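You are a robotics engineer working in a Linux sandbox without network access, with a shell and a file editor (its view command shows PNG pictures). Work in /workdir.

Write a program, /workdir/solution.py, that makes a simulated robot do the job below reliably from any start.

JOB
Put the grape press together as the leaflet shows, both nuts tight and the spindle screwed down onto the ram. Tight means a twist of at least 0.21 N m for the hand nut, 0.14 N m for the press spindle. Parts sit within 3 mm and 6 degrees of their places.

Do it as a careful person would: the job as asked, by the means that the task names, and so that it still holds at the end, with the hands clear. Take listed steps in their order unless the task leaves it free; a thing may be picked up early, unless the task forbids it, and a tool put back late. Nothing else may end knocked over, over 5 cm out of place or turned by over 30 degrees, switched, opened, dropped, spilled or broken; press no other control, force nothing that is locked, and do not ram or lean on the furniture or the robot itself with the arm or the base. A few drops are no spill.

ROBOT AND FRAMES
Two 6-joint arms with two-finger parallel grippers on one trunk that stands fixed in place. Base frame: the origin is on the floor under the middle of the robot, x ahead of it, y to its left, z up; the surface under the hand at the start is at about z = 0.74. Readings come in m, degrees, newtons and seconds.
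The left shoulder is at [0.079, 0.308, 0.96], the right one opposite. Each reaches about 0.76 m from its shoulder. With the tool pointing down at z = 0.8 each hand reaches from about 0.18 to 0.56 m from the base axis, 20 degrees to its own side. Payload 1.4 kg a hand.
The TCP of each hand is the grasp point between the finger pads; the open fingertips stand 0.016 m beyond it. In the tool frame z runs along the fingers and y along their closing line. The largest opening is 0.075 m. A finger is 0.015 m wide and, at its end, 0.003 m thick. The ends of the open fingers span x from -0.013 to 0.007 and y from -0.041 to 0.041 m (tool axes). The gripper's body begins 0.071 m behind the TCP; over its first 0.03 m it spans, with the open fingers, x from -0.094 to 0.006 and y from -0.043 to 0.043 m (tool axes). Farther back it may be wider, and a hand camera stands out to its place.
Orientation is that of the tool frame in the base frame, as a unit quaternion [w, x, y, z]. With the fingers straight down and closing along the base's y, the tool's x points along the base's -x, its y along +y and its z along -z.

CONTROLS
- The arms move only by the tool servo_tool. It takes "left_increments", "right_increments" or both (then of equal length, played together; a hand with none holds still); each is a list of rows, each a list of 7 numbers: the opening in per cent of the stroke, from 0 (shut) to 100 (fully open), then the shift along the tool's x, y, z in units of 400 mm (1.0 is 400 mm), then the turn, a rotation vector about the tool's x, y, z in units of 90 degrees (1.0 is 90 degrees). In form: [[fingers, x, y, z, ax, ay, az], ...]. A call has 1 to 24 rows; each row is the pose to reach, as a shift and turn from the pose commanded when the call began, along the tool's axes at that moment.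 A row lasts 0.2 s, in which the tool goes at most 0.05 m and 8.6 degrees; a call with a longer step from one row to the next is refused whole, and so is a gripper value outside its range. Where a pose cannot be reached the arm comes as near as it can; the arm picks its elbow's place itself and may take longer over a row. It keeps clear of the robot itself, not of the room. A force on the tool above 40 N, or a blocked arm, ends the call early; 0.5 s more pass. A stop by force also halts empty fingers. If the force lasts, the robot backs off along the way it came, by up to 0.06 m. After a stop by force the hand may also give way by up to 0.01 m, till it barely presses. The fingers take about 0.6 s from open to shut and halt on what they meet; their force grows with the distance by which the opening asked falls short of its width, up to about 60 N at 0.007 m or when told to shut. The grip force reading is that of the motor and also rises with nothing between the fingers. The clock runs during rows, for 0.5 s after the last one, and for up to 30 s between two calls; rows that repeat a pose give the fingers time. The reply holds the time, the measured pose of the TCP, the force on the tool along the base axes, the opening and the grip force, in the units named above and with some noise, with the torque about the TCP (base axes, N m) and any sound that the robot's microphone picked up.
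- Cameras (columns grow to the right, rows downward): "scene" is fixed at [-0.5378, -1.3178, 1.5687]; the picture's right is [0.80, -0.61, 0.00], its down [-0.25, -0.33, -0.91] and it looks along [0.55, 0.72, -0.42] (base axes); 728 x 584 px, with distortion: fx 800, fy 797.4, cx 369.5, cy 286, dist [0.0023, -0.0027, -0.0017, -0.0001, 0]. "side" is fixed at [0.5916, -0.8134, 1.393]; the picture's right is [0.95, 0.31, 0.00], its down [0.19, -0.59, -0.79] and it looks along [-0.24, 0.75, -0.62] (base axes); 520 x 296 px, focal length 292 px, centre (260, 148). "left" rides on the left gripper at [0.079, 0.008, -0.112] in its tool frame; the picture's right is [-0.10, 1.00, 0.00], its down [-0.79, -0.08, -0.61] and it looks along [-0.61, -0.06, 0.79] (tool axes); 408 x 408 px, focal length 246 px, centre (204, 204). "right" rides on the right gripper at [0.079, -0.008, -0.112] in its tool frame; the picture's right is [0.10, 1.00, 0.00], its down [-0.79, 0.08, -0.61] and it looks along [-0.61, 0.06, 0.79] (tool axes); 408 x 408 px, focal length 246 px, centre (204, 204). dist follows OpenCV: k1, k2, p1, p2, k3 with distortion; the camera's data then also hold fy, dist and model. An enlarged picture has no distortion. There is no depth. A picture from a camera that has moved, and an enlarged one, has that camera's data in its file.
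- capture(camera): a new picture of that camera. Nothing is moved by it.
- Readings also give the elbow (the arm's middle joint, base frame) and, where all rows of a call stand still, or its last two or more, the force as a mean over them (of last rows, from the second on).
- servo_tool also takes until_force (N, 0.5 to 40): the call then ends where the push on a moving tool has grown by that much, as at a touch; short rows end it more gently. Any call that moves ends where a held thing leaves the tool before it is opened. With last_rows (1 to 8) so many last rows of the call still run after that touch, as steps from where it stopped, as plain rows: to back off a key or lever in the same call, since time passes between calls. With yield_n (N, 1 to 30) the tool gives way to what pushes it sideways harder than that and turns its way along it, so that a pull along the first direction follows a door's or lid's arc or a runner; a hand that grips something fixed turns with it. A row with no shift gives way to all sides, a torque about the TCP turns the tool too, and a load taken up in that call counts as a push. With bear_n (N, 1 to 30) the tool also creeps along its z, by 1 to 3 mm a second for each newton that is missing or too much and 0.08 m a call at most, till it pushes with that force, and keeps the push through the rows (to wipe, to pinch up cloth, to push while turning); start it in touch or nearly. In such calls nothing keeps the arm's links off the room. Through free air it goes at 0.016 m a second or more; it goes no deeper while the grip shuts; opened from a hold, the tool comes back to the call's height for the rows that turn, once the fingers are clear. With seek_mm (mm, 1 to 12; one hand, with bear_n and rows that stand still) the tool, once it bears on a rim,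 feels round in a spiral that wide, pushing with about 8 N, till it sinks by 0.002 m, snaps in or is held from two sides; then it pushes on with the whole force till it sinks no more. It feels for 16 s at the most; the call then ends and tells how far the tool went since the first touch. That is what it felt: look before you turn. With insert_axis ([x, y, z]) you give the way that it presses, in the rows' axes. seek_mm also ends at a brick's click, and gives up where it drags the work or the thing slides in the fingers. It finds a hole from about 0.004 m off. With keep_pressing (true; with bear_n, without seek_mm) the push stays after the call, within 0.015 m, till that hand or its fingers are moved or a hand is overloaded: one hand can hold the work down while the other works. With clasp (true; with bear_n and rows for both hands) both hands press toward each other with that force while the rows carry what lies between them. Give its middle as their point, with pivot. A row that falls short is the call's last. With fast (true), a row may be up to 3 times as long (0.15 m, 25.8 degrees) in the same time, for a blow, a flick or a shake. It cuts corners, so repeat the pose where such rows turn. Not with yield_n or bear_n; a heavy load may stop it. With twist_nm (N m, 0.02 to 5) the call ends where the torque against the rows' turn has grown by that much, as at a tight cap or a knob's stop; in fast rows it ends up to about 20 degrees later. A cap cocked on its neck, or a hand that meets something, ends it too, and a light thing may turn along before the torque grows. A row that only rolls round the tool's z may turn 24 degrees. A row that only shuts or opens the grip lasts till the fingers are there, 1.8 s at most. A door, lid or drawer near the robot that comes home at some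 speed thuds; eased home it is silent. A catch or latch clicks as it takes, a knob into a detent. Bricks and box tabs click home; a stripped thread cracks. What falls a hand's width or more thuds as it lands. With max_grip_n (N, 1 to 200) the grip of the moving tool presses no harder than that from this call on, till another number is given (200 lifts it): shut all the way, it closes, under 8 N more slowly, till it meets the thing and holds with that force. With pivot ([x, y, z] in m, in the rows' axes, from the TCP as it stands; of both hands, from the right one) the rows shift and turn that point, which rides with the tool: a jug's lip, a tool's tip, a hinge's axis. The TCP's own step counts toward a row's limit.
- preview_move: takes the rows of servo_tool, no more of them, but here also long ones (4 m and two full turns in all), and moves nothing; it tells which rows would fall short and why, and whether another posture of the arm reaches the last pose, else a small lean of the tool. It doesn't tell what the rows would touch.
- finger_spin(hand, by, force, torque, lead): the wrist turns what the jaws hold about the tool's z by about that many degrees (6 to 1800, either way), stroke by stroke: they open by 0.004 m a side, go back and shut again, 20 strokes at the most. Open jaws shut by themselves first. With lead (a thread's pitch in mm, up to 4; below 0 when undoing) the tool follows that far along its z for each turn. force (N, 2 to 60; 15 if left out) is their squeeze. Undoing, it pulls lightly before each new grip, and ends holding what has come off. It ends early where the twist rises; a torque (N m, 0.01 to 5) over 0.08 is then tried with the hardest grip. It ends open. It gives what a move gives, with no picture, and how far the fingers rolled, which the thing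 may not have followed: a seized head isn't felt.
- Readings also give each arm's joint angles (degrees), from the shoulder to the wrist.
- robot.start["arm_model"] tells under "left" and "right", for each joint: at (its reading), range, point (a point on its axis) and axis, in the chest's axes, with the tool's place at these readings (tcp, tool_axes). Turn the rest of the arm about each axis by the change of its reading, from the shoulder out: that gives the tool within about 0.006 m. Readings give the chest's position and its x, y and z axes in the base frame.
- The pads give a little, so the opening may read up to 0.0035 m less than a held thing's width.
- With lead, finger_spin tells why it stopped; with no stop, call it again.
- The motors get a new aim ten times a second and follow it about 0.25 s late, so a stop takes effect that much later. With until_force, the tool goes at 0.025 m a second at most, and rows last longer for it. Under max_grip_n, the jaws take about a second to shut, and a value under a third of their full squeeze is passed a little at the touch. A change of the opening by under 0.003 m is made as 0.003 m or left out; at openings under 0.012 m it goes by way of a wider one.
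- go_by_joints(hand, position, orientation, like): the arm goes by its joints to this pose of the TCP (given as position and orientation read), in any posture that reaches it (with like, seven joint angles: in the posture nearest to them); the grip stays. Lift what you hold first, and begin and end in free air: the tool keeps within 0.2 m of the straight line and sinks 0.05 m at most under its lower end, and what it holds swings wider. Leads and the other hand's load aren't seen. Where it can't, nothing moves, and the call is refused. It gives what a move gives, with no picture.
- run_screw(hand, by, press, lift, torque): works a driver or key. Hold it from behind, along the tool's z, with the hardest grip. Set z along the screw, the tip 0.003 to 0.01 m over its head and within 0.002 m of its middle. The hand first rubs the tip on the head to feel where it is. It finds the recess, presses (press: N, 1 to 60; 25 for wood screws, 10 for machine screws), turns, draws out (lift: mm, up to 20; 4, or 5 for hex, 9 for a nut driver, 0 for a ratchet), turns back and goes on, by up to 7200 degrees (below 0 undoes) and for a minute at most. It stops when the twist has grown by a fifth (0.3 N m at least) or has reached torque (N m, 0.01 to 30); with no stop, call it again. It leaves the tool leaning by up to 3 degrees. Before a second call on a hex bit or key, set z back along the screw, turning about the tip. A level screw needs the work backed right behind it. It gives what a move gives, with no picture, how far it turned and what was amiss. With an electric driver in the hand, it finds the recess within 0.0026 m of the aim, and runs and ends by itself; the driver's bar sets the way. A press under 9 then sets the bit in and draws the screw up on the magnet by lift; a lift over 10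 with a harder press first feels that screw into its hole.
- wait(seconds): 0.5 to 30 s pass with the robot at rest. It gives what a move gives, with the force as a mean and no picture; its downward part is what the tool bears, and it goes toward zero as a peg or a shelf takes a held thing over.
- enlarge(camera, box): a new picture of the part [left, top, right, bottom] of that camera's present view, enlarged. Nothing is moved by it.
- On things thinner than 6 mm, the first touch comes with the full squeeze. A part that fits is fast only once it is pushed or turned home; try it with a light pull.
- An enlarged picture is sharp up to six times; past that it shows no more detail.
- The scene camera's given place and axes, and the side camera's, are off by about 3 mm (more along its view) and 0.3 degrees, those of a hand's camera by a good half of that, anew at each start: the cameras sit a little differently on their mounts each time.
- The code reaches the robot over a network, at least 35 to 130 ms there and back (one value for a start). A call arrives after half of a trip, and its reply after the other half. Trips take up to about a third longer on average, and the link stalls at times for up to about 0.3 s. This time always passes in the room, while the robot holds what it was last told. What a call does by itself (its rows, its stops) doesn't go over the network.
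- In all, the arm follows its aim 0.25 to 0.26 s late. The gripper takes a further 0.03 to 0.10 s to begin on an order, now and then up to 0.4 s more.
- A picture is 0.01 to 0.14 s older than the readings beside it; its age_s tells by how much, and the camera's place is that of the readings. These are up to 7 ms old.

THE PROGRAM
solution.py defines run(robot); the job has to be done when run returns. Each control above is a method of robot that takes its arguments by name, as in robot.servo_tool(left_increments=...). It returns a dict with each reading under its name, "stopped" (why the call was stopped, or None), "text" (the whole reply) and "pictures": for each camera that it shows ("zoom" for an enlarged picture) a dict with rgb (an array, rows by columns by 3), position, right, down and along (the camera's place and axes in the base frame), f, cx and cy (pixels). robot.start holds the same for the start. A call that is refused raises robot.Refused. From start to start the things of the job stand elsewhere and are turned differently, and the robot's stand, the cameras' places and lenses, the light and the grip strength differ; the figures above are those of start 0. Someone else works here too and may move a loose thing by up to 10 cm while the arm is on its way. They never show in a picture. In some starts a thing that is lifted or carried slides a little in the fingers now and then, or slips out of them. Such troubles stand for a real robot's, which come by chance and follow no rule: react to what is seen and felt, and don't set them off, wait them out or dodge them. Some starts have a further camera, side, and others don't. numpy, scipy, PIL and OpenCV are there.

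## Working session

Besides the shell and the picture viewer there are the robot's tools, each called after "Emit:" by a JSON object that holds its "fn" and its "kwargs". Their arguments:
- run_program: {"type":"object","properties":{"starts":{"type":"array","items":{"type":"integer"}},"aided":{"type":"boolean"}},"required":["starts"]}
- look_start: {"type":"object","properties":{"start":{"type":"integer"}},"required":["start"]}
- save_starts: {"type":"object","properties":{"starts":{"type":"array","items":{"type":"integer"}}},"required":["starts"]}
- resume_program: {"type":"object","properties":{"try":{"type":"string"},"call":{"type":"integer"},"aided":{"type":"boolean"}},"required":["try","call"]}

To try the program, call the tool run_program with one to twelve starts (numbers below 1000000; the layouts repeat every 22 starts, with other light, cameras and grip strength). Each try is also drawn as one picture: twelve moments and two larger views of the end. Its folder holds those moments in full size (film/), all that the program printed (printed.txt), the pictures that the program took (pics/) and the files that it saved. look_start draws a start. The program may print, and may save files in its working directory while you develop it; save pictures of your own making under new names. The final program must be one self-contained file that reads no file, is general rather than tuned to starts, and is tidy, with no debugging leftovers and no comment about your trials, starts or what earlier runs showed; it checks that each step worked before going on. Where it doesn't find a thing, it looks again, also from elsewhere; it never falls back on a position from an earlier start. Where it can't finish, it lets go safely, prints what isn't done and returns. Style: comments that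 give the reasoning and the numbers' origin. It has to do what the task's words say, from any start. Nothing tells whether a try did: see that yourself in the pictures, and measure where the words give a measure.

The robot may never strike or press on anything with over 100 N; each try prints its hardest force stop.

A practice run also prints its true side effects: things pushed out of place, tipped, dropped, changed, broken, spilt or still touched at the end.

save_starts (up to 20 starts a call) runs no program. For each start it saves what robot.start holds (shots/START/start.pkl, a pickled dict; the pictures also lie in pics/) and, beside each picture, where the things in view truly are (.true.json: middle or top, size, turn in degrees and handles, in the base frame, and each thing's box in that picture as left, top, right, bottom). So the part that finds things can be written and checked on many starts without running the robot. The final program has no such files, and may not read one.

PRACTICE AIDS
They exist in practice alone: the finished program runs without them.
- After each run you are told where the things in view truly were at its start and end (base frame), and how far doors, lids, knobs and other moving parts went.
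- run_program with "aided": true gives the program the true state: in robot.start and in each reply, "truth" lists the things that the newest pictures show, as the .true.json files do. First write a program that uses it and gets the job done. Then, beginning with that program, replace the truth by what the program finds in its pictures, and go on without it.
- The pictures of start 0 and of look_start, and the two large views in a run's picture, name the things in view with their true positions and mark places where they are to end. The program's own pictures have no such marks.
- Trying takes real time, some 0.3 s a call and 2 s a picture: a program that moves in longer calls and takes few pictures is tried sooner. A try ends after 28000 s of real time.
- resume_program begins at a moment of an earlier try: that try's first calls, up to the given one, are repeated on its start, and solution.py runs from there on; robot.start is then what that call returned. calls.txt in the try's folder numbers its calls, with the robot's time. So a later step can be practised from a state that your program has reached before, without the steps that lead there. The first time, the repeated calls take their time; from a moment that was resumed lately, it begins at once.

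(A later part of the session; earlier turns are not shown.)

```bash
cd /workdir; cat src/d_vision.py src/e_kinds.py
```

```text
# ---------------------------------------------------------------------------
# Pictures: scoring and fitting a shape's pose against one picture
# ---------------------------------------------------------------------------
SLANTS = 8      # edge directions told apart when scanning


def camera_pose(picture):
    u, _, v = np.linalg.svd(np.array([picture[axis] for axis in ("right", "down", "along")]).T)
    T = shift(*picture["position"])
    T[:3, :3] = u @ v
    return T


class View:
    """A picture and what is worked out from it. Poses and points are in the camera's frame."""

    def __init__(self, rgb, focal, centre):
        self.rgb, self.focal, self.centre = np.asarray(rgb, np.float32), focal, np.asarray(centre, float)
        self.size = np.array(self.rgb.shape[1::-1])
        # Logarithms make a contrast count the same in light and shade; the 20 keeps black from being all grain.
        self.tones = cv2.GaussianBlur(np.log(self.rgb + 20), (0, 0), 0.8)
        self.blind = np.zeros(self.rgb.shape[:2], np.float32)

    @classmethod
    def of(cls, picture):
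        return cls(picture["rgb"], picture["f"], (picture["cx"] - 0.5, picture["cy"] - 0.5))

    def project(self, points):
        return self.centre + self.focal * points[..., :2] / np.maximum(points[..., 2:], 1e-3)

    def inside(self, pixels, margin=3):
        return ((pixels > margin) & (pixels < self.size - 1 - margin)).all(axis=-1)

    @cached_property
    def halved(self):
        view = View(cv2.pyrDown(self.rgb), self.focal / 2, self.centre / 2)
        view.blind = cv2.pyrDown(self.blind)
        return view

    def reduced(self, scale):
        """The picture halved until a pixel is about `scale` of the present ones."""
        return self.halved.reduced(scale / 2) if scale > 1.5 and self.size.min() > 60 else self

    @cached_property
    def gradients(self):
        return cv2.Sobel(self.tones, -1, 1, 0) / 8, cv2.Sobel(self.tones, -1, 0, 1) / 8

    @cached_property
    def grain(self):
        """The gradient that blank surfaces show."""
        return float(np.percentile(np.hypot(*map(lengths, self.gradients)), 35))

    @cached_property
    def layers(self):
        """One map of edges for each slant, then one for each stuff."""
        gx, gy = self.gradients
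        slopes = [lengths(gx * math.cos(a) + gy * math.sin(a)) for a in np.arange(SLANTS) * math.pi / SLANTS]
        layers = []
        for k, slope in enumerate(slopes):
            edges = ramp(slope - 1.3 * slopes[k - SLANTS // 2], self.grain, self.grain + 0.03) * (1 - self.blind)
            # Where edges lie all about, as on print, a match says little.
            layers.append(cv2.GaussianBlur(edges, (0, 0), 0.9) - cv2.blur(edges, (15, 15)))
        hue, saturation, value = cv2.split(cv2.cvtColor(self.rgb / 255, cv2.COLOR_RGB2HSV))
        hue = (hue + 60) % 360 - 60
        # The table stays under a saturation of 0.4 in any light; red lies round 0 degrees, wood and brass at 20 to 50.
        lit = ramp(value, 0.08, 0.16)
        red = ramp(saturation, 0.28, 0.42) * ramp(hue, 19, 12) * ramp(hue, -40, -25) * lit
        warm = ramp(saturation, 0.4, 0.52) * ramp(hue, 10, 17) * ramp(hue, 70, 58) * lit
        grey = 1 - np.maximum(red, warm)
        black = ramp(value / np.percentile(value, 92), 0.5, 0.33) * grey
        return np.array(layers + [stuff * (1 - self.blind) for stuff in (red, warm, black, grey - black, grey)], np.float32)

    @cached_property
    def padded(self):
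        return np.pad(self.layers, ((0, 0), (2 * WIDEST_SCAN,) * 2, (2 * WIDEST_SCAN,) * 2))

    def windows(self, layers, pixels, weights, reach):
        """The weighted sum of the layers' surroundings at the pixels."""
        corner = np.round(pixels).astype(int) + 2 * WIDEST_SCAN - reach
        side = 2 * reach + 1
        near = ((corner >= 0) & (corner + side <= self.size + 4 * WIDEST_SCAN)).all(axis=1)
        stack = sliding_window_view(self.padded, (side, side), axis=(1, 2))
        return np.tensordot(weights[near].astype(np.float32), stack[layers[near], corner[near, 1], corner[near, 0]], 1)

    def dots(self, radius):
        """The pixels of spots of about that radius which are darker than all round them."""
        grey = cv2.GaussianBlur(self.tones.mean(axis=2), (0, 0), 0.4 * radius)
        n = math.ceil(2 * radius)
        around = cv2.erode(grey, cv2.circle(np.zeros((2 * n + 1,) * 2, np.uint8), (n, n), n, 1))
        y, x = np.array(np.nonzero(((around > grey + 0.03 + self.grain) & (grey == cv2.erode(grey, None)))[1:-1, 1:-1])) + 1
        before, after = np.c_[grey[y, x - 1], grey[y - 1, x]], np.c_[grey[y, x + 1], grey[y + 1, x]]
        return np.c_[x, y] + (before - after) / (2 * (before + after) - 4 * grey[y, x, None] + 1e-9)

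    def edges_near(self, pixels, normals, reach):
        """How far along each normal the likeliest edge lies, and how clear it is (0 to 1)."""
        offsets = np.arange(-math.ceil(reach) - 1, math.ceil(reach) + 1.1, 0.5)
        lines = pixels[:, None] + normals[:, None] * offsets[:, None]
        along = normals[:, None, ::-1] * [1.5, -1.5]
        tones = sum(cv2.remap(self.tones, (lines + k * along).astype(np.float32), None, cv2.INTER_LINEAR,
                              borderMode=cv2.BORDER_REPLICATE) for k in (-1, 0, 1)) / 3
        slope, offsets = lengths(tones[:, 2:] - tones[:, :-2]), offsets[2:-2]
        before, here, after = slope[:, :-2], slope[:, 1:-1], slope[:, 2:]
        merit = np.minimum(here, 0.12) * (here > before) * (here >= after) * np.exp(-0.5 * (offsets / (0.6 * reach)) ** 2)
        best = np.arange(len(pixels)), merit.argmax(axis=1)
        peak = 0.25 * (before - after)[best] / np.minimum((before + after - 2 * here)[best], -1e-6)
        floor = 0.006 + 1.5 * self.grain
        return offsets[best[1]] + np.clip(peak, -0.5, 0.5), ramp(here[best], floor, floor + 0.05) * (merit[best] > 0)


WIDEST_SCAN = 24    # pixels to either side; farther searches use a reduced picture


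def trace(view, pose, points, tangents, spans):
    """Pixels, normals and lengths in pixels of edge samples."""
    pixels = view.project(apply(pose, points))
    along = view.project(apply(pose, points + tangents * spans[:, None])) - pixels
    return pixels, unit(along)[:, ::-1] * [1, -1], lengths(along)


def scan(view, shape, pose, reach, hidden=None):
    """How well edges and colours agree with the picture, for each shift of the shape across it."""
    eye = inv(pose)[:3, 3]
    points, lifted, tangents, spans, _ = shape.outline(eye, most=220)
    few = np.arange(min(len(shape.skin), 110))
    few = few[~shape.hides(shape.skin[few], eye)]
    seen = np.ones(len(points), bool)
    if hidden:
        seen, few = ~hidden(lifted), few[~hidden(shape.skin[few])]
    pixels, normals, spans = trace(view, pose, points[seen], tangents[seen], spans[seen])
    slants = np.round(np.arctan2(normals[:, 1], normals[:, 0]) / math.pi * SLANTS).astype(int) % SLANTS
    edges = view.windows(slants, pixels, spans / (spans.sum() + 1e-9), reach)
    spots = view.project(apply(pose, shape.spots[few]))
    weights = TELLING[shape.stuff[few]]
    return edges, view.windows(SLANTS + shape.stuff[few], spots, weights / (weights.sum() + 1e-9), reach)


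def shifted(view, shape, pose, scores):
    """The pose shifted across the picture to where the scores peak."""
    peak = np.array(np.unravel_index(scores.argmax(), scores.shape))[::-1] - len(scores) // 2
    return shift(*(peak * apply(pose, shape.middle)[2] / view.focal), 0) @ pose


class Fit:
    """A shape's pose fitted to a picture, from a guess whose covariance is `doubt`, or from a better `start`.

    pose      in the camera's frame
    weight    what the picture alone says of it: the inverse covariance of a step along the shape's axes
    share     how much of the outline is in view, and pixels: how long that is
    support   how much of that lies on edges of the picture
    colour    how much of the surface in view has the right colour
    """

    def __init__(self, view, shape, guess, doubt, hidden=None, start=None, reach=None):
        self.view, self.shape, self.pose = view, shape, guess if start is None else start
        self.guess, self.prior = guess, np.linalg.inv(doubt)
        self.hidden = (lambda points: hidden(apply(self.pose, points))) if hidden else None
        self.share = self.pixels = self.support = self.colour = 0.0
        self.scale = view.focal / max(apply(guess, shape.middle)[2], 0.03)
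        about_middle = adjoint(shift(*-shape.middle))
        across = guess[:2, :3] @ (about_middle @ doubt @ about_middle.T)[:3, :3] @ guess[:2, :3].T
        if self.draw_in(self.scale * (reach or math.sqrt(np.linalg.eigvalsh(across)[-1]))):
            spots = view.project(apply(self.pose, shape.spots))
            seen = view.inside(spots) & ~shape.hides(shape.skin, inv(self.pose)[:3, 3])
            if hidden:
                seen &= ~self.hidden(shape.skin)
            weights = TELLING[shape.stuff[seen]]
            x, y = np.round(spots[seen] / 2).astype(int).T
            self.colour = (weights @ view.halved.layers[SLANTS + shape.stuff[seen], y, x] + 0.7) / (weights.sum() + 1)

    @property
    def merit(self):
        return self.support + 0.5 * self.colour

    @property
    def sure(self):
        return self.support > 0.8 and self.colour > 0.7

    def draw_in(self, sigma):
        """Scans a reduced picture some `sigma` pixels round the pose, then refines it up to full size."""
        coarse = self.view.reduced(max(sigma / 6, min(sigma / 2, self.shape.radius * self.scale / 40)))
        sigma *= coarse.focal / self.view.focal
        reach = int(np.clip(3 * sigma, 2, WIDEST_SCAN))
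        edges, colour = scan(coarse, self.shape, self.pose, reach, self.hidden)
        away = np.hypot(*np.mgrid[-reach:reach + 1, -reach:reach + 1]) / (sigma + 1)
        self.pose = shifted(coarse, self.shape, self.pose, edges + 0.3 * colour - 0.008 * away ** 2)
        levels = [self.view]
        while levels[0] is not coarse:
            levels.insert(0, levels[0].halved)
        return (all(self.refine(level, (5, 4, 3, 3) if level is coarse else (3, 2.5, 2)) for level in levels)
                and self.refine(self.view, (2, 2)))

    def samples(self, view, shape):
        """The edge samples that the picture can show: points, tangents, lengths, and which are on the outline."""
        points, lifted, tangents, spans, outer = shape.outline(inv(self.pose)[:3, 3])
        pixels, _, drawn = trace(view, self.pose, points, tangents, spans)
        seen = view.inside(pixels) & (apply(self.pose, points)[:, 2] > 0.02)
        if self.hidden:
            seen[seen] = ~self.hidden(lifted[seen])
        self.share, self.pixels = spans[seen].sum() / (spans.sum() + 1e-9), drawn[seen].sum()
        return points[seen], tangents[seen], spans[seen], outer[seen]

    def step(self, view, points, normals, off, weights):
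        """A Gauss-Newton step that moves the points by `off` pixels along their normals."""
        seen_at = apply(self.pose, points)
        depthward = -(normals * seen_at[:, :2]).sum(axis=1) / seen_at[:, 2]
        slope = (np.c_[normals, depthward] * view.focal / seen_at[:, 2:]) @ self.pose[:3, :3]
        J = np.c_[slope, np.cross(points, slope)]
        self.weight, self.pull = J.T @ (J * weights[:, None]), J.T @ (weights * off)
        step = np.linalg.solve(self.weight + self.prior, self.pull + self.prior @ step_to(self.pose, self.guess))
        self.pose, self.pull = moved(self.pose, step), self.pull - self.weight @ step

    def refine(self, view, reaches):
        """Draws the outline onto the nearest edges."""
        points, tangents, spans, outer = self.samples(view, self.shape)
        if len(points) < 8:
            return False
        for reach in reaches:
            pixels, normals, drawn = trace(view, self.pose, points, tangents, spans)
            off, clear = view.edges_near(pixels, normals, reach)
            # Eight pixels of clear edge count as one measurement good to a pixel.
            counts = np.minimum(drawn / 8, 1)
            self.step(view, points, normals, off, counts * clear / (1 + (off / (0.4 * reach)) ** 2))
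        slack = 0.1 * MM * self.scale
        on_edge = ramp(clear, 0, 0.4) * ramp(np.abs(off), 1.8 + slack, 0.9 + slack)
        # Two faces of one colour may meet without a trace, so a missing inner edge counts little.
        counts = counts * np.where(outer, 1, 0.35)
        self.support = counts @ on_edge / counts.sum() if view is self.view else 0.0
        return True


class SieveFit(Fit):
    """The dish's rim is faint and doubled, but its holes are crisp. They lie on circles, whatever its turn."""

    def draw_in(self, sigma):
        view = self.view
        points, tangents, spans, _ = self.samples(view, SIEVE)
        holes = view.dots(SIEVE_HOLE * MM * self.scale)
        if len(points) < 60 or not len(holes):
            return len(points) >= 60
        pitch = 1.2 * MM * self.scale
        steps = np.arange(-(count := min(math.ceil(3 * sigma / pitch), 20)), count + 1) * pitch
        shifts = np.stack(np.meshgrid(steps, steps), axis=-1)
        tree = KDTree(view.project(apply(self.pose, points)))
        away = tree.query(holes - shifts[:, :, None], distance_upper_bound=2 * pitch)[0]
        scores = np.exp(-(away / pitch) ** 2).sum(axis=-1) - 0.3 * (lengths(shifts) / (sigma + pitch)) ** 2
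        self.pose = shift(*shifts.reshape(-1, 2)[scores.argmax()] / self.scale, 0) @ self.pose
        points, tangents, spans, _ = self.samples(view, SIEVE)
        if len(points) < 60:
            return False
        for reach in np.array([2, 1.5, 1, 0.7, 0.7]) * MM * self.scale:
            pixels, normals, _ = trace(view, self.pose, points, tangents, spans)
            away, k = KDTree(pixels).query(holes)
            off, near = ((holes - pixels[k]) * normals[k]).sum(axis=1), away < 2 * reach
            self.step(view, points[k], normals[k], off, 4 * near / (1 + (off / (0.5 * reach)) ** 2))
        # Each circle has six holes more than the last, so they are 2 pi / 6 circle steps apart.
        expected = spans.sum() / (SIEVE_STEP * MM * math.tau / 6)
        self.support = min(1.0, (near & (np.abs(off) < reach)).sum() / (0.85 * expected))
        return True


# ---------------------------------------------------------------------------
# The kinds of things: how they lie on the table, and where the fingers can take them
# ---------------------------------------------------------------------------
TABLE = 0.74
UPRIGHT = np.eye(4)
LEANS = range(-50, 61, 10)      # degrees that the tool may lean about its closing line; leaning out gains reach


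def tipped(axis, degrees, height):
    """A way to lie: tipped about an axis, with the origin that many mm over the table."""
    return shift(0, 0, height * MM) @ turn(axis * degrees * DEG)


class Grip:
    """The pads on either side of `point` (mm, the part's frame), which lies `depth` beyond the TCP."""

    def __init__(self, point, yaw, lean, depth, width, cost=0.0):
        self.point, self.width = np.array(point) * MM, width * MM
        self.pose = placed(*self.point, yaw * DEG) @ turn(Y * (180 - lean) * DEG) @ shift(0, 0, -depth * MM)
        # Leaning backward puts the fingers between the camera and the part's lower end.
        self.cost = cost + min(abs(lean), 90) * (0.01 if lean > 0 else 0.04)


class Kind:
    """`period` is the turn about its z (degrees) after which it looks the same; 0 for a smooth round thing."""

    def __init__(self, name, shape, count, period, rests=(UPRIGHT,), grips=()):
        self.name, self.shape, self.count, self.period, self.rests, self.grips = name, shape, count, period, rests, grips
        self.round = period < 90
        self.turns = spins(2, np.arange(0, 360, 15 if self.round else period) * DEG)    # all as good as each other
        self.stuff = int(np.bincount(shape.stuff, TELLING[shape.stuff]).argmax())

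    def lying(self, step):
        """Its poses on the table, `step` degrees apart, each with its middle over the origin."""
        poses = []
        for rest in self.rests:
            standing = abs(rest[2, 2]) > 0.99
            yaws = np.arange(0, max(self.period, 1) if standing else 360, step)
            rolls = (0, self.period / 2) if self.round and self.period and not standing else (0,)
            for yaw, roll in itertools.product(yaws, rolls):
                pose = turn(Z * yaw * DEG) @ rest @ turn(Z * roll * DEG)
                poses.append(shift(*-apply(pose, self.shape.middle)[:2], TABLE) @ pose)
        return poses

    def stance(self, pose):
        """The pose with a round thing's roll taken out, so that its y lies level."""
        if not self.round:
            return pose
        axis, T = pose[:3, 2], pose.copy()
        T[:3, 1] = unit(np.cross(axis, X) if abs(axis[2]) > 0.9 else np.cross(Z, axis))
        T[:3, 0] = np.cross(T[:3, 1], axis)
        return T


# The grips keep the fingertips 3 mm or more over what the part stands on, at any lean.
PAN = Kind("pan", pan_shape(), 1, 360)
LEAFLET = Kind("leaflet", leaflet_shape(), 1, 360, [tipped(X, 60, 5)])
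HOLDER = Kind("parts holder", holder_shape(), 1, 360)
TUBE_STAND = Kind("spacer holder", tube_stand_shape(), 1, 180)
DISH = Kind("strainer dish", dish_shape(), 1, 0,
            grips=[Grip((0, y, 13), 0, lean, 10, 3) for y in (-53.5, 53.5) for lean in LEANS])
SIEVE = sieve_shape()
HALF = Kind("basket half", half_shape(), 2, 360,
            grips=[Grip(61.7 * radial(stave) + Z * 75, stave + side, lean, 4, 8, abs(stave) / 60)
                   for stave in range(-60, 61, 20) for side in (-90, 90) for lean in LEANS])
STAPLE = Kind("staple", staple_shape(), 2, 180, [UPRIGHT, tipped(X, 90, 6)],
              [Grip((0, -2.5 * np.sign(lean) * (abs(lean) > 30), 31.5), 90, lean, 11 if abs(lean) > 30 else 9.5, 32)
               for lean in range(-110, 111, 10)] + [Grip((0, 0, 34), 0, lean, 10, 12, 0.5) for lean in LEANS])
RAM = Kind("ram", ram_shape(), 1, 0, grips=[Grip((0, 0, 88), 0, lean, 4, 30) for lean in LEANS])
TUBE = Kind("spacer tube", tube_shape(), 2, 0,
            grips=[Grip((0, 0, z), 0, lean, 4, 19, (100 - z) / 30) for z in (100, 80) for lean in LEANS])
BAR = Kind("crossbar", bar_shape(), 1, 180,
           grips=[Grip((x, 0, 15), 0, lean, 5, 30, abs(x) / 15) for x in (0, -20, 20, -40, 40) for lean in LEANS])
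NUT = Kind("nut", nut_shape(), 2, 45, grips=[Grip((0, 0, 11.5), 0, lean, 10, 31) for lean in LEANS])
SPINDLE = Kind("spindle", spindle_shape(), 1, 60, [tipped(Y, 73, 5), tipped(X, 180, SPINDLE_LENGTH), UPRIGHT],
               [Grip((0, 0, 74.5), 0, lean, 6, 48) for lean in range(-110, 111, 10)]
               + [Grip((0, 0, z), 0, lean, 10, 11, 1) for z in (25, 42) for lean in (*range(-130, -59, 10), *range(60, 131, 10))])
# Large things first: once they are known, their pieces can't be taken for small ones.
KINDS = PAN, LEAFLET, HALF, RAM, BAR, HOLDER, DISH, TUBE_STAND, TUBE, SPINDLE, NUT, STAPLE
```

```bash
cd /workdir; cat src/f_belief.py src/g_world.py
```

```text
# ---------------------------------------------------------------------------
# One Kalman filter holds the errors of the arms, the cameras and the things together. The
# readings are off by millimetres and degrees, so every picture also calibrates the arm.
# ---------------------------------------------------------------------------
class Frame:
    """A pose relative to a parent frame (None: the base), known to within a small step along its own axes."""

    def __init__(self, belief, parent, local, doubt):
        self.belief, self.parent, self.local = belief, parent, local
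        self.terms = belief.add(self, doubt)

    @property
    def pose(self):
        return self.local if self.parent is None else self.parent.pose @ self.local

    def motions(self):
        """How each of the filter's terms would move this frame, told in the base frame."""
        M = self.belief.motions(self.parent)
        M[:, self.terms] += adjoint(self.pose)
        return M

    def correct(self, error):
        self.local = moved(self.local, error)


class Hand(Frame):
    """Where an arm's tool truly is: each joint's reading is off by a fixed part and one that wanders with posture."""

    FIXED, WANDER, BACKLASH = 1.2 * DEG, 0.2 * DEG, 0.03 * DEG

    def __init__(self, belief, arm):
        super().__init__(belief, None, None, np.diag(np.repeat([self.FIXED, self.WANDER], 6)) ** 2)
        self.arm, self.errors, self.aged_at = arm, np.zeros(12), arm.q

    @property
    def offset(self):
        return self.errors[:6] + self.errors[6:]

    @property
    def q(self):
        return self.arm.q + self.offset

    @property
    def pose(self):
        return self.arm.tool(self.q)

    def motions(self):
        M = self.belief.motions(None)
        M[:, self.terms] = np.tile(adjoint(shift(*self.pose[:3, 3])) @ self.arm.jacobian(self.q), 2)
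        return M

    def correct(self, error):
        self.errors += error

    def age(self):
        """Forgets the wandering part as far as the arm has moved; a joint that has stirred may have backlash."""
        travel = np.abs(self.arm.q - self.aged_at)
        self.aged_at = self.arm.q
        kept = math.exp(-norm(travel) / (120 * DEG))
        terms, P = np.arange(self.terms.start + 6, self.terms.stop), self.belief.doubt
        self.errors[6:] *= kept
        P[terms] *= kept
        P[:, terms] *= kept
        P[terms, terms] += (1 - kept ** 2) * self.WANDER ** 2 + np.minimum(travel / 4, self.BACKLASH) ** 2


class Belief:
    def __init__(self):
        self.frames, self.doubt = [], np.zeros((0, 0))

    def add(self, frame, doubt):
        terms = slice(len(self.doubt), len(self.doubt) + len(doubt))
        self.doubt = np.pad(self.doubt, (0, len(doubt)))
        self.doubt[terms, terms] = doubt
        self.frames.append(frame)
        return terms

    def motions(self, frame):
        return np.zeros((6, len(self.doubt))) if frame is None else frame.motions()

    def between(self, frame, other):
        """The frame's pose in the other's, and how the filter's terms move it along its own axes."""
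        pose = frame.pose
        H = adjoint(inv(pose)) @ (frame.motions() - self.motions(other))
        return pose if other is None else inv(other.pose) @ pose, H

    def doubt_between(self, frame, other):
        H = self.between(frame, other)[1]
        return H @ self.doubt @ H.T

    def loosen(self, frame, doubt):
        self.doubt[frame.terms, frame.terms] += doubt

    def restart(self, frame, parent, local, doubt):
        frame.parent, frame.local = parent, local
        self.doubt[frame.terms] = self.doubt[:, frame.terms] = 0
        self.loosen(frame, doubt)

    def attach(self, frame, parent):
        """Lets the frame ride on another parent from now on."""
        local, H = self.between(frame, parent)
        frame.parent, frame.local = parent, local
        change = np.eye(len(self.doubt))
        change[frame.terms] = H
        self.doubt = change @ self.doubt @ change.T

    def fuse(self, frame, other, pose, weight, pull=0):
        """Takes in that the frame lies at `pose` in the other's, with that inverse covariance."""
        total = np.zeros(len(self.doubt))
        for _ in range(2):
            expected, H = self.between(frame, other)
            gain = self.doubt @ H.T @ np.linalg.inv(np.eye(6) + weight @ H @ self.doubt @ H.T)
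            errors = gain @ (weight @ (step_to(expected, pose) + H @ total) + pull)
            for each in self.frames:
                each.correct((errors - total)[each.terms])
            total = errors
        self.doubt -= gain @ weight @ H @ self.doubt
        self.doubt = (self.doubt + self.doubt.T) / 2


# ---------------------------------------------------------------------------
# The world: finding the things and keeping track of them
# ---------------------------------------------------------------------------
ARM_REACH = 0.80        # nothing of the job lies farther from both shoulders
HALF_TURN = turn(Z * math.pi)
FINEST = 4000           # pixels a metre; the shapes aren't true enough for larger pictures


def along_own(pose, doubt, axes):
    """A covariance given along other axes and about their origin, told along the pose's own."""
    A = adjoint(inv(pose) @ axes)
    return A @ doubt @ A.T


class Thing(Frame):
    def __init__(self, belief, kind):
        super().__init__(belief, None, UPRIGHT, np.zeros((6, 6)))
        self.kind, self.shape = kind, kind.shape
        self.known = False      # whether it has been found, and not lost since
        self.socket = None      # the prepared place that it sits in

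    @property
    def middle(self):
        return apply(self.pose, self.shape.middle)

    @property
    def held(self):
        return self.known and isinstance(self.parent, Hand)

    def play(self, mm, degrees):
        """The covariance of sliding so far: any way in the fingers, else across the table."""
        if not self.held:
            mm, degrees = (X + Y) * mm, Z * degrees
        return along_own(self.pose, spread(mm, degrees), shift(*self.middle))


class Socket:
    """A prepared place for a kind of part, on the press or in a holder.

    `stops` are the points on the way in (mm along its x and z) at which to look and correct. A `guided`
    part is led by a rod or hole from the last stop on.
    """

    def __init__(self, owner, kind, local, stops, guided=False):
        self.owner, self.kind, self.local, self.guided = owner, kind, local, guided
        self.stops = [shift(x * MM, 0, z * MM) for x, z in stops]
        self.entry = self.stops[0][2, 3]

    @property
    def pose(self):
        return self.owner.pose @ self.local

    def miss(self, thing):
        """The step from this place to the thing, leaving out turns that make no difference."""
        step = min((step_to(self.pose @ S, thing.pose) for S in self.kind.turns), key=lambda s: norm(s[3:]))
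        step[5] *= not self.kind.round
        return step


class Camera(Frame):
    def __init__(self, belief, hand, picture):
        self.given = inv(hand.arm.read) @ camera_pose(picture)
        super().__init__(belief, hand, self.given, spread(2, 0.25))
        self.name, self.whole = hand.arm.side, View.of(picture)


class World:
    def __init__(self, robot):
        self.robot, self.belief = robot, Belief()
        self.hands = [Hand(self.belief, Arm(robot, side)) for side in ("left", "right")]
        self.cameras = {hand: Camera(self.belief, hand, robot.start["pictures"][hand.arm.side]) for hand in self.hands}
        self.things = [Thing(self.belief, kind) for kind in KINDS for _ in range(kind.count)]
        self.trunk = trunk_shape(), shift(*robot.start["chest position"])
        holder, stand = self.one(HOLDER), self.one(TUBE_STAND)
        self.racks = [Socket(stand, TUBE, shift(0, y * MM, PEG_FOOT * MM), [(0, PEG_TOP - PEG_FOOT + 4)], True)
                      for y in (-PEG_Y, PEG_Y)]
        self.racks += [Socket(holder, STAPLE, shift(x * MM, 0, (HOLDER_TOP - LEG) * MM), [(0, LEG + 4)], True)
                       for x in STAPLE_HOLES]
        self.racks += [Socket(holder, SPINDLE, shift(SPINDLE_HOLE * MM, 0, 4 * MM), [(0, HOLDER_TOP)], True)]

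    def all(self, kind):
        return [thing for thing in self.things if thing.kind is kind]

    def one(self, kind):
        return self.all(kind)[0]

    def known(self, but=()):
        return [thing for thing in self.things if thing.known and thing not in but]

    def sitter(self, socket):
        return next((thing for thing in self.known() if thing.socket is socket), None)

    # --- pictures

    def picture(self, camera, points=None):
        """A new View: the whole picture, or enlarged to the given points in the base frame."""
        if points is None:
            picture = self.robot.capture(camera=camera.name)["pictures"][camera.name]
        else:
            whole, points = camera.whole, apply(inv(camera.pose), points)
            pixels = np.clip(whole.project(points), 0, whole.size)
            low, high = pixels.min(axis=0), pixels.max(axis=0)
            least = max(1 / 6, whole.focal / max(points[:, 2].mean(), 0.1) / FINEST)
            size = np.floor(whole.size * np.clip(((high - low) / whole.size).max(), least, 1))
            corner = np.round(np.clip((low + high - size) / 2, 0, whole.size - size))
            box = [int(v) for v in (*corner, *(corner + size))]
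            picture = self.robot.enlarge(camera=camera.name, box=box)["pictures"]["zoom"]
        # The camera's place has more digits than the hand's reading.
        arm = camera.parent.arm
        arm.read = camera_pose(picture) @ inv(camera.given)
        arm.q = arm.joints(arm.read)
        for hand in self.hands:
            hand.age()
        return View.of(picture)

    def robot_balls(self, camera):
        """The balls of both arms in a camera's frame, without those round the camera itself."""
        centres, radii = map(np.concatenate, zip(*(hand.arm.balls(hand.q, hand.arm.opening) for hand in self.hands)))
        centres = apply(inv(camera.pose), centres)
        ahead = centres[:, 2] > radii + 0.012
        return centres[ahead], radii[ahead] + 0.8 * MM

    def cover(self, camera, shape, pose, but=()):
        """A test of which points (camera's frame) on a shape are hidden by the robot or by other things."""
        middle, to_camera = apply(pose, shape.middle), inv(camera.pose)

        def in_the_way(centres, radii):
            along = np.clip(centres @ middle / (middle @ middle), 0, 1)
            return lengths(centres - along[..., None] * middle) < radii + shape.radius + 0.03

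        centres, radii = self.robot_balls(camera)
        near = in_the_way(centres, radii)
        centres, radii = centres[near], radii[near]
        solids = [(thing.shape, to_camera @ thing.pose) for thing in self.known(but)]
        solids = [(s, inv(T)) for s, T in solids if in_the_way(apply(T, s.middle), s.extent)]

        def hidden(points):
            along = np.clip(points @ centres.T / (points ** 2).sum(axis=1)[:, None], 0, 1)
            covered = (lengths(centres - along[..., None] * points[:, None]) < radii).any(axis=1)
            for solid, T in solids:
                covered |= solid.hides(apply(T, points), T[:3, 3])
            return covered
        return hidden

    def fit(self, view, camera, thing, extra=0, near=None):
        """The best Fit of a thing, searched for as widely as it is in doubt and by `extra` more, or just `near` a pose."""
        guess, shape = inv(camera.pose) @ thing.pose, thing.shape
        doubt = self.belief.doubt_between(thing, camera) + extra
        start, reach = (guess, None) if near is None else (near, 1.5 * MM)
        hidden = self.cover(camera, shape, start, [thing])
        if thing.kind is DISH and view.focal / norm(start[:3, 3]) > 800:     # its holes are then 3 pixels wide
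            return SieveFit(view, shape, guess, doubt, hidden, start)
        # A fit draws in turns of some 4 degrees; where more is in doubt, it starts from several.
        turning = doubt[3:, 3:] * (np.outer(X + Y, X + Y) if thing.kind.round else 1)
        variances, axes = np.linalg.eigh(turning)
        count = min(int(2 * math.sqrt(variances[-1]) / (5 * DEG)), 5)
        turns = [axes[:, -1] * k * 5 * DEG for k in range(-count, count + 1)]
        lobed = thing.kind.round and thing.kind.period and doubt[5, 5] > (5 * DEG) ** 2
        rolls = np.arange(-2, 2) * thing.kind.period / 4 * DEG if lobed else [0]
        fits = [Fit(view, shape, guess, doubt, hidden, start @ turn(v, shape.middle) @ turn(Z * roll), reach)
                for v, roll in itertools.product(turns, rolls)]
        return max(fits, key=lambda fit: fit.merit)

    def take(self, fit, frame, camera):
        """Takes a Fit into the filter. Shapes and edges are true only to tenths of a mm, and less in depth."""
        middle = shift(*fit.shape.middle)
        sight = (inv(middle) @ inv(fit.pose))[:3, 3]
        floor = spread(0.15, 0.15 + 0.02 / fit.shape.radius)
        floor[:3, :3] += np.outer(sight, sight) * (0.002 + 0.12 * MM / fit.shape.radius) ** 2
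        soften = np.linalg.inv(np.eye(6) + fit.weight @ along_own(UPRIGHT, floor, middle))
        weight = soften @ fit.weight
        step = step_to(inv(camera.pose) @ frame.pose, fit.pose)
        surprise = step @ np.linalg.solve(np.eye(6) + weight @ self.belief.doubt_between(frame, camera), weight) @ step
        if surprise > 25 and isinstance(frame, Thing):
            # Five times the doubt: the thing has moved, and the arm mustn't be blamed for it.
            step = adjoint(inv(middle)) @ step
            self.belief.loosen(frame, frame.play(norm(step[:3]) / MM, norm(step[3:]) / DEG))
        self.belief.fuse(frame, camera, fit.pose, weight, soften @ fit.pull)

    def track(self, view, camera, thing):
        """Measures a thing in a picture. True if it was seen, False if it is plainly gone, else None."""
        points = apply(inv(camera.pose) @ thing.pose, thing.shape.skin)
        if not (view.inside(view.project(points)) & (points[:, 2] > 0.02)).any():
            return None
        fit = self.fit(view, camera, thing, spread(0.7, 0.5))
        if thing.kind is DISH and not isinstance(fit, SieveFit):
            return None
        plain = fit.share > 0.6 or (thing.held and fit.share > 0.25)
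        if plain and not fit.sure:
            wider = self.fit(view, camera, thing, thing.play(6, 7) + spread(0.7, 0.5))
            fit = wider if wider.merit > fit.merit + 0.1 and wider.support > 0.7 else fit
        if fit.pixels > 50 and fit.support > 0.58 and fit.colour > 0.55:
            self.take(fit, thing, camera)
            return True
        near = norm(points.mean(axis=0)) < 0.38
        return False if plain and near and (fit.support < 0.4 or fit.colour < 0.4) else None

    def see_fingers(self, view, camera):
        """Finds how the camera truly sits on its hand, from the fingers in its picture."""
        hand, shape = camera.parent, fingers_shape(camera.parent.arm.opening)
        guess = inv(camera.local)
        solids = [(thing.shape, inv(thing.pose) @ camera.pose) for thing in self.known()]
        fit = Fit(view, shape, guess, self.belief.doubt_between(hand, camera) + spread(0.3, 0.1),
                  lambda points: np.any([s.hides(apply(T, points), T[:3, 3]) for s, T in solids] + [points[:, 2] < 0], axis=0))
        if fit.support > 0.7 and fit.share > 0.7:
            self.take(fit, hand, camera)

    def look(self, hand, things=(), closely=None):
        """Measures all that the hand's camera shows, then `things` again, enlarged to the points `closely`.

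        Returns those of them that were seen. Loose things that are plainly gone are forgotten.
        """
        camera = self.cameras[hand]
        view = self.picture(camera)
        if not any(thing.held for thing in self.things):
            self.see_fingers(view, camera)
        seen = set()
        for thing in self.known():
            # The same view errs the same way again, so older pictures mustn't outweigh the newest.
            self.belief.loosen(thing, thing.play(0.2, 0.2) if thing.held else thing.play(0.1, 0.03))
            found = self.track(view, camera, thing)
            seen |= {thing} if found else set()
            if found is False and not thing.held and not thing.socket:
                thing.known = False
        if closely is not None:
            view = self.picture(camera, closely)
            seen |= {thing for thing in things if thing.known and self.track(view, camera, thing)}
        return seen

    # --- searching

    def clashes(self, kind, pose, camera):
        """Whether a thing at this pose would lie inside a known one, or mostly behind them."""
        points, eye = apply(pose, kind.shape.spots[:80]), camera.pose[:3, 3]
        inside, behind = np.zeros((2, len(points)), bool)
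        for other in self.known():
            T = inv(other.pose)
            if norm(other.middle - pose[:3, 3]) < other.shape.extent + 2 * kind.shape.radius + 0.2:
                inside |= other.shape.distance(apply(T, points)) < 1.5 * MM
                behind |= other.shape.hides(apply(T, points), apply(T, eye))
        return inside.mean() > 0.15 or behind.mean() > 0.6

    def propose(self, view, camera, kind):
        """Poses on the table at which the picture suggests a thing of this kind, the likeliest first."""
        shape, to_camera, eye = kind.shape, inv(camera.pose), camera.pose[:3, 3]
        pitch = max(0.04, 0.6 * shape.radius)
        poses = kind.lying(12 if shape.radius > 0.04 else 20)
        cells = np.array([(x, y, 0) for x in np.arange(-0.4, 0.95, pitch) for y in np.arange(-1.1, 1.1, pitch)])
        away = np.min([lengths((cells - hand.arm.base)[:, :2]) for hand in self.hands], axis=0)
        cells = cells[away < ARM_REACH + shape.extent / 2]
        middles = apply(to_camera, cells + apply(poses[0], shape.middle))
        scales = view.focal / np.maximum(middles[:, 2], 1e-3)
        shown = view.inside(view.project(middles), -scales[:, None] * pitch / 2)
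        shown &= (middles[:, 2] > 0.12) & (lengths(middles) < 0.8)
        found = []
        for cell, middle, scale in zip(cells[shown], middles[shown], scales[shown]):
            level = view.reduced(shape.radius * scale / 26)
            scale *= level.focal / view.focal
            reach = min(math.ceil(0.62 * pitch * scale), WIDEST_SCAN)
            near = int(reach + 0.7 * shape.radius * scale)
            x, y = np.maximum(np.round(level.project(middle)).astype(int) - near, 0)
            around = level.layers[:, y:y + 2 * near, x:x + 2 * near]
            cue = around[SLANTS + kind.stuff] * (around[:SLANTS].max(axis=0) > 0.3 if kind.stuff >= PALE else 1)
            if cue.sum() < 0.08 * (shape.radius * scale) ** 2:
                continue
            for pose in poses:
                guess = to_camera @ shift(*cell) @ pose
                edges, colour = scan(level, shape, guess, reach)
                scores = edges + 0.4 * colour
                found.append((scores.max(), pose, shifted(level, shape, guess, scores)))
        proposals = []
        for score, pose, guess in sorted(found, key=lambda entry: -entry[0])[:80]:
            middle, ray = apply(pose, shape.middle), apply(camera.pose @ guess, shape.middle) - eye
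            pose = shift(*(eye + ray * (middle - eye)[2] / ray[2] - middle)) @ pose
            again = any(norm(gap(pose, other) * [1, 1, 1, 0.1, 0.1, 0.1]) < 0.012 for other in proposals)
            if score > 0.45 and len(proposals) < 8 and not again and not self.clashes(kind, pose, camera):
                proposals.append(pose)
        return proposals

    def suppose(self, thing, pose, socket=None, mm=8, degrees=4):
        """Starts the thing's estimate afresh, in a socket or on the table, free to have slid and turned so far."""
        owner = socket and socket.owner
        thing.socket = socket
        self.belief.restart(thing, owner, inv(owner.pose) @ pose if owner else pose, spread(0.3, 0.3))
        rolling = spread(0, Z * 20 * thing.kind.round)
        self.belief.loosen(thing, rolling + (spread(1, 1) if socket else thing.play(mm, degrees)))

    def search(self, hand):
        """Looks in the hand's picture for the things that are missing."""
        camera = self.cameras[hand]
        view = self.picture(camera)
        for centre, radius in zip(*self.robot_balls(camera)):
            cv2.circle(view.blind, np.round(view.project(centre)).astype(int).tolist(),
                       int(view.focal * radius / centre[2]) + 2, 1.0, -1)
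        for kind in KINDS:
            missing = [thing for thing in self.all(kind) if not thing.known]
            # A tube on its peg looks like one on the table farther off, so its stand has to be known first.
            if not missing or (kind is TUBE and not self.one(TUBE_STAND).known):
                continue
            options = [(s.pose, s) for s in self.racks if s.kind is kind and s.owner.known and not self.sitter(s)]
            options += [(pose, None) for pose in self.propose(view, camera, kind)]
            hints = []
            for pose, socket in options:
                self.suppose(missing[0], pose, socket)
                fit = self.fit(view, camera, missing[0])
                # A corner of one white block looks like a corner of the other.
                whole = fit.share > (0.85 if kind in (HOLDER, TUBE_STAND) else 0.5)
                if whole and fit.support > 0.65 and fit.colour > 0.6:
                    hints.append((fit, pose, socket))
            hints.sort(key=lambda hint: -hint[0].merit)
            while hints and missing:
                first = hints[0][0].pose
                rivals = [hint for hint in hints if norm(np.cross(unit(apply(first, kind.shape.middle)),
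                                                                  apply(hint[0].pose, kind.shape.middle))) < 0.03]
                hints = [hint for hint in hints if not any(hint is rival for rival in rivals)]
                if not self.clashes(kind, camera.pose @ first, camera) and self.confirm(missing[0], camera, rivals):
                    missing.pop(0)

    def confirm(self, thing, camera, rivals):
        """Accepts the best of rival readings of one spot, if an enlarged picture bears it out."""
        corners = apply(camera.pose @ rivals[0][0].pose, thing.shape.skin)
        view = self.picture(camera, np.vstack([corners + 0.006, corners - 0.006]))
        closer = []
        for fit, pose, socket in rivals[:5]:
            self.suppose(thing, pose, socket)
            closer.append((self.fit(view, camera, thing, near=fit.pose), pose, socket))
        fit, pose, socket = max(closer, key=lambda hint: hint[0].merit + 0.1 * bool(hint[2]))
        if thing.kind in (PAN, HOLDER):
            # Only a spout or some holes tell these from their half turn.
            self.suppose(thing, pose @ HALF_TURN)
            turned = self.fit(view, camera, thing, near=fit.pose @ HALF_TURN)
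            if abs(turned.support - fit.support) < 0.03:
                return False
            fit, pose = (turned, pose @ HALF_TURN) if turned.support > fit.support else (fit, pose)
        thing.known = fit.support > 0.7 and fit.colour > 0.6
        if thing.known:
            self.suppose(thing, pose, socket, 50, 20)
            self.take(fit, thing, camera)
        return thing.known
```

```bash
cd /workdir; cat exp/load.py exp/t_det.py exp/hd.py exp/t3.py; cat /tmp/a.py; ls runs mine | head -80
```

```text
import glob,pickle,sys,time,json
exec(''.join(open(f).read() for f in sorted(glob.glob('/workdir/src/*.py'))))
np.set_printoptions(precision=2,suppress=True,linewidth=170)
def draw(view,shape,pose,hidden=None,im=None,col=(0,255,0),k=1):
    if im is None: im=cv2.resize(view.rgb.astype('u1')[...,::-1],None,fx=k,fy=k,interpolation=cv2.INTER_CUBIC)
    p,l,t,s,_=shape.outline(inv(pose)[:3,3])
    if hidden: p=p[~hidden(apply(pose,l))]
    for u in (view.project(apply(pose,p))+.5)*k-.5:
        if abs(u).max()<5000: cv2.circle(im,tuple((u*16).round().astype(int)),13,col,-1,cv2.LINE_AA,4)
    return im
def sheet(ims,name='/workdir/mine/m.png',cols=3,size=600):
    ims=[cv2.resize(i,None,fx=size/i.shape[1],fy=size/i.shape[1],interpolation=cv2.INTER_AREA) for i in ims]; H=max(i.shape[0] for i in ims)
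    ims=[cv2.copyMakeBorder(i,0,H-i.shape[0],0,size-i.shape[1],0) for i in ims]
    while len(ims)%cols: ims.append(ims[0]*0)
    cv2.imwrite(name,np.vstack([np.hstack(ims[i:i+cols]) for i in range(0,len(ims),cols)]))
def picture(f):
    p=json.load(open(f+'.json')); p['rgb']=cv2.imread(f+'.png')[...,::-1]; return p
def tune(build,free,views,poses,doubt=None,psig=2,rounds=4,hid=None):
    """fits builder keywords"""
    par=dict(zip(build.__code__.co_varnames,build.__defaults__)); p0=dict(par); poses=list(poses); G=list(poses); doubt=spread(3,3) if doubt is None else doubt
    for it in range(rounds):
        sh=build(**par); n=len(free); H=np.eye(n)/psig**2; g=np.array([p0[k]-par[k] for k in free])/psig**2; sup=[]
        alts=[build(**{**par,k:par[k]+.01}) for k in free]
        for j,v in enumerate(views):
            h=hid[j] if hid else None
            F=Fit(v,sh,G[j],doubt,h,start=poses[j]) if it==0 else FF[j]
            if it==0 and j==0: FF=[]
            if it==0: FF.append(F)
            F.shape=sh; F.refine(v,(4,3,3)); poses[j]=P=F.pose; sup.append(F.support); eye=inv(P)[:3,3]
            pts,l,t,s,_=sh.outline(eye); ok=v.inside(v.project(apply(P,pts)))
            if h: ok&=~h(apply(P,l))
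            pts,t,s=pts[ok],t[ok],s[ok]; px,nr,dr=trace(v,P,pts,t,s); off,cl=v.edges_near(px,nr,5 if it<rounds-2 else 3); w=np.minimum(dr/8,1)*cl/(1+(off/2)**2)
            Js=[]
            for a in alts:
                q=a.outline(eye)[0]; i=lengths(pts[:,None]-q).argmin(1); d=q[i]-pts; d[lengths(d)>5e-5]=0; Js.append(((v.project(apply(P,pts+d))-px)*nr).sum(1)/.01)
            Js=np.array(Js).T; Jp=np.array([((v.project(apply(moved(P,e*1e-6),pts))-px)*nr).sum(1)/1e-6 for e in np.eye(6)]).T
            A=np.linalg.inv(Jp.T@(Jp*w[:,None])+F.prior); B=Js.T@(Jp*w[:,None])
            H+=Js.T@(Js*w[:,None])-B@A@B.T; g+=Js.T@(w*off)-B@A@(Jp.T@(w*off)+F.prior@step_to(P,G[j]))
        x=np.linalg.solve(H,g)
        for k,d in zip(free,x): par[k]+=d
    sd=np.sqrt(np.diag(np.linalg.inv(H))); print(' '.join(f'{k}={par[k]:.2f}({s:.2f})' for k,s in zip(free,sd)),'support',np.array(sup))
    return build(**par),poses
def survey(s):
    st,o=pickle.load(open(glob.glob(f'/workdir/runs/*_start{s}/survey.pkl')[0],'rb')); T={}
    for v in o:
        t=v['truth']; t=t['things'] if isinstance(t,dict) else t
        for x in t: T[(x['name'],tuple(x['centre']))]=x
        v['pic']=dict(v['pic'],rgb=cv2.imdecode(v['pic']['rgb'],1)); p=v['pic']
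        v['big']=dict(p,rgb=cv2.imdecode(v['big'],1),f=p['f']*3,cx=p['cx']*3,cy=p['cy']*3)
    for f in glob.glob(f'/workdir/shots/{s}/pics/*.true.json'):
        for x in json.load(open(f))['things']: T[(x['name'],tuple(x['centre']))]=x
    return st,o,list(T.values())
def crop(p,P,w):
    v=View.of(p); u=v.project(apply(inv(camera_pose(p)),P)); x,y=np.clip((u-w).astype(int),0,None)
    return View(v.rgb[y:y+2*w,x:x+2*w],v.focal,v.centre-[x,y])
def status(fit,k=1):
    v=fit.view; im=cv2.resize(v.rgb.astype('u1')[...,::-1],None,fx=k,fy=k,interpolation=cv2.INTER_CUBIC)
    p,l,t,s,_=fit.shape.outline(inv(fit.pose)[:3,3]); ok=v.inside(v.project(apply(fit.pose,p)))
    if fit.hidden: ok&=~fit.hidden(l)
    if ok.sum()<2: return im
    px,nr,_=trace(v,fit.pose,p[ok],t[ok],s[ok]); off,cl=v.edges_near(px,nr,2)
    for u,o,c in zip((px+.5)*k-.5,off,cl): cv2.circle(im,tuple((u*16).round().astype(int)),20,(0,255,0) if c>.25 and abs(o)<1.3 else (255,128,0) if c>.25 else (0,0,255),-1,cv2.LINE_AA,4)
    cv2.putText(im,'sh%.2f su%.2f c%.2f g%.3f'%(fit.share,fit.support,fit.colour,v.grain),(3,14),0,.5,(0,255,255),1); return im
exec(open('/workdir/exp/load.py').read())
NAMES={'press pan':PAN,'strainer dish':DISH,'basket half':HALF,'brass staple':STAPLE,'spacer tube':TUBE,'press ram':RAM,'crossbar':BAR,'hand nut':NUT,'press spindle':SPINDLE,'spacer holder':TUBE_STAND,'press parts holder':HOLDER,'press leaflet':LEAFLET}
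CEN={PAN:(0,-14,85),HALF:(32,0,42.5),LEAFLET:(0,159,-19.5)}
def centre(kind,pose): return apply(pose,np.array(CEN[kind])*MM if kind in CEN else kind.shape.middle)
def miss(kind,pose,T):
    c=[t for t in T if NAMES[t['name']] is kind]
    if not c: return np.full(3,np.nan),0
    t=min(c,key=lambda t:norm(centre(kind,pose)-t['centre'])); d=(yaw_of(pose)/DEG-t['yaw'])
    return (centre(kind,pose)-t['centre'])*1000,0 if kind.round else (d+kind.period/2)%kind.period-kind.period/2
class Fake:
    def capture(s,camera): return {'pictures':{camera:s.v['pic']}}
    def enlarge(s,camera,box):
        s.n+=1; p=s.v['pic']; k=408/(box[2]-box[0]); im=cv2.resize(p['rgb'],None,fx=3,fy=3,interpolation=cv2.INTER_CUBIC)
        big=s.v['big']['rgb'].astype(float)
        for y in(0,408):
            for x in(0,408,816): t=big[y:y+408,x:x+408]; im[y:y+408,x:x+408]=np.clip(t*im[y:y+408,x:x+408].mean((0,1))/t.mean((0,1)),0,255)
        im=cv2.resize(im[box[1]*3:box[3]*3,box[0]*3:box[2]*3],(408,408),interpolation=cv2.INTER_AREA if k<3 else cv2.INTER_CUBIC)
        return {'pictures':{'zoom':dict(p,rgb=im,f=p['f']*k,cx=(p['cx']-box[0])*k,cy=(p['cy']-box[1])*k)}}
SEEN=set(); VERB='-v' in sys.argv
_c=World.confirm
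def confirm(s,thing,camera,rivals):
    FITS.clear(); r=_c(s,thing,camera,rivals); z=max(FITS,key=lambda f:f.merit); fit=rivals[0][0]; e,y=miss(thing.kind,camera.pose@z.pose,T)
    if VERB or r!=(norm(e)<30 or (thing.kind is LEAFLET and r)): print('   ',i,thing.kind.name,'first %.2f %.2f %.2f'%(fit.share,fit.support,fit.colour),'zoom %.2f %.2f'%(z.support,z.colour),r,e.round(),round(y),bool(thing.socket))
    return r
FITS=[]
World.confirm=confirm
_f=World.fit
def fi(s,*a,**k):
    global LAST
    LAST=_f(s,*a,**k); FITS.append(LAST); return LAST
World.fit=fi
if __name__=='__main__':
  for s in map(int,[a for a in sys.argv[1:] if a[0]!='-']):
    st,o,T=survey(s); R=Fake(); R.start=st; R.n=0; w=World(R); t0=time.time(); ims=[]; SEEN.clear()
    park=np.array([50,-14.46,107.1,77.36,0,0])*DEG
    for h in w.hands: h.arm.q=park*[h.arm.sign,1,1,1,1,1]
    for i,v in enumerate(o):
        R.v=v; hand=w.hands[v['side']=='right']; cam=w.cameras[hand]; cam.parent.arm.opening=v['opening']
        if i==6: w.hands[0].arm.q=park
        k0=w.known(); w.look(hand); lost=[t.kind.name for t in k0 if not t.known]; lost and print('   lost',i,lost); w.search(hand); view=w.picture(cam)
        im=None
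        if VERB: print(i,hand.offset/DEG,step_to(cam.given,cam.local)[:3]/MM)
        for t in w.known(): im=draw(view,t.shape,inv(cam.pose)@t.pose,w.cover(cam,t.shape,inv(cam.pose)@t.pose,[t]),im,k=2)
        ims.append(draw(view,fingers_shape(v['opening']),inv(cam.local),None,im,(0,255,255),k=2)[:600])
    print('start',s,'%.0f s'%(time.time()-t0),R.n,'zooms; missing',[t.kind.name for t in w.things if not t.known])
    print('   ',' '.join('%s%s/%d'%(t.kind.name[-4:],miss(t.kind,t.pose,T)[0].round().astype(int).tolist(),miss(t.kind,t.pose,T)[1]) for t in w.known() if t.kind is not LEAFLET and norm(miss(t.kind,t.pose,T)[0])>18).replace(', ',','))
    sheet(ims,'/workdir/mine/det%d.png'%s,cols=4,size=400)
import pickle
np.set_printoptions(precision=2,suppress=True,linewidth=170)
def T_(p,yaw=0,tilt=0): return shift(*p)@turn(Z*yaw*DEG)@turn(Y*(180-tilt)*DEG)
class Spy:
    def __init__(s,r): s.r=r; s.start=r.start; s.log=[]; s.Refused=r.Refused
    def __getattr__(s,n):
        def f(**k):
            r=getattr(s.r,n)(**k); s.last=r; s.log.append((n,k,{a:b for a,b in r.items() if a!='pictures'})); return r
        return f
def line(a,T,n=6):
    g=gap(a.read,T); return [a.joints(nudged(a.read,g*(i+1)/n)) for i in range(n)]
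def say(*a): print(*a,file=open('say.txt','a'))
def view(a,head,rad,z,tilt):
    h=head*a.sign*DEG
    return a.joints(shift(a.base[0]+rad*math.cos(h),a.base[1]+rad*math.sin(h),z)@turn(Z*h)@turn(Y*(180-tilt)*DEG))
VIEWS=[(-25,.22,1.0,0),(-62,.24,1.0,3),(-45,.38,1.05,22),(-8,.38,1.05,22),(30,.38,1.05,22),(25,.22,1.0,0)]
def run(robot):
    robot=Spy(robot); A=[Arm(robot,s) for s in('left','right')]; out=[]
    def park(a): a.follow([view(a,50,.2,1.02,10)])
    for a in A:
        a.width=.01; a.follow([a.joints(shift(0,0,max(0,1.0-a.read[2,3]))@a.read)]); park(a)
    for a in A:
        for v in VIEWS:
            a.follow([view(a,*v)]); r=robot.capture(camera=a.side); pic=r['pictures'][a.side]
            big=np.vstack([np.hstack([robot.enlarge(camera=a.side,box=[x,y,x+136,y+136])['pictures']['zoom']['rgb'] for x in(0,136,272)]) for y in(0,136)])
            pic=dict(pic); pic['rgb']=cv2.imencode('.png',pic['rgb'])[1]
            out.append(dict(side=a.side,pic=pic,big=cv2.imencode('.png',big)[1],q=a.q,opening=a.opening,truth=r['truth']))
        park(a)
    pickle.dump((robot.start,out),open('survey.pkl','wb'))
import json,glob,pickle,sys
ab={'basket half':'B','brass staple':'St','crossbar':'X','hand nut':'N','press pan':'PAN','press parts holder':'H','press ram':'R','press spindle':'Sp','spacer holder':'SH','spacer tube':'T','strainer dish':'D'}
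for s in map(int,sys.argv[1:]):
    T={}
    fs=sorted(glob.glob(f'shots/{s}/pics/*.true.json'))
    for f in fs:
        for t in json.load(open(f))['things']:
            T[(t['name'],tuple(t['centre']))]=t
    st=pickle.load(open(f'shots/{s}/start.pkl','rb'))
    print('==',s,'side' if len(fs)==4 else 'NOSIDE', st['pictures']['scene']['position'],st['pictures']['scene']['f'], ' '.join(f"{ab.get(t['name'],t['name'])}({t['centre'][0]:.2f},{t['centre'][1]:.2f},{t['yaw']:.0f}"+(f",t{t['tilt']}" if t['tilt'] else '')+(f",z{t['centre'][2]}" if t['name'] in('press spindle',) else '')+")" for k,t in sorted(T.items())))
mine:
det0.png
det15.png
det2.png
det3.png
det6.png
det9.png
m.png
m_scene.png

runs:
002_start0
004_start0
005_start0
006_start2
006_start25
006_start9
007_start26
007_start4
008_start2
009_start6
010_start6
011_start22
012_start0
013_start0
014_start0
015_start0
016_start0
016_start15
016_start2
016_start3
016_start6
016_start9
```

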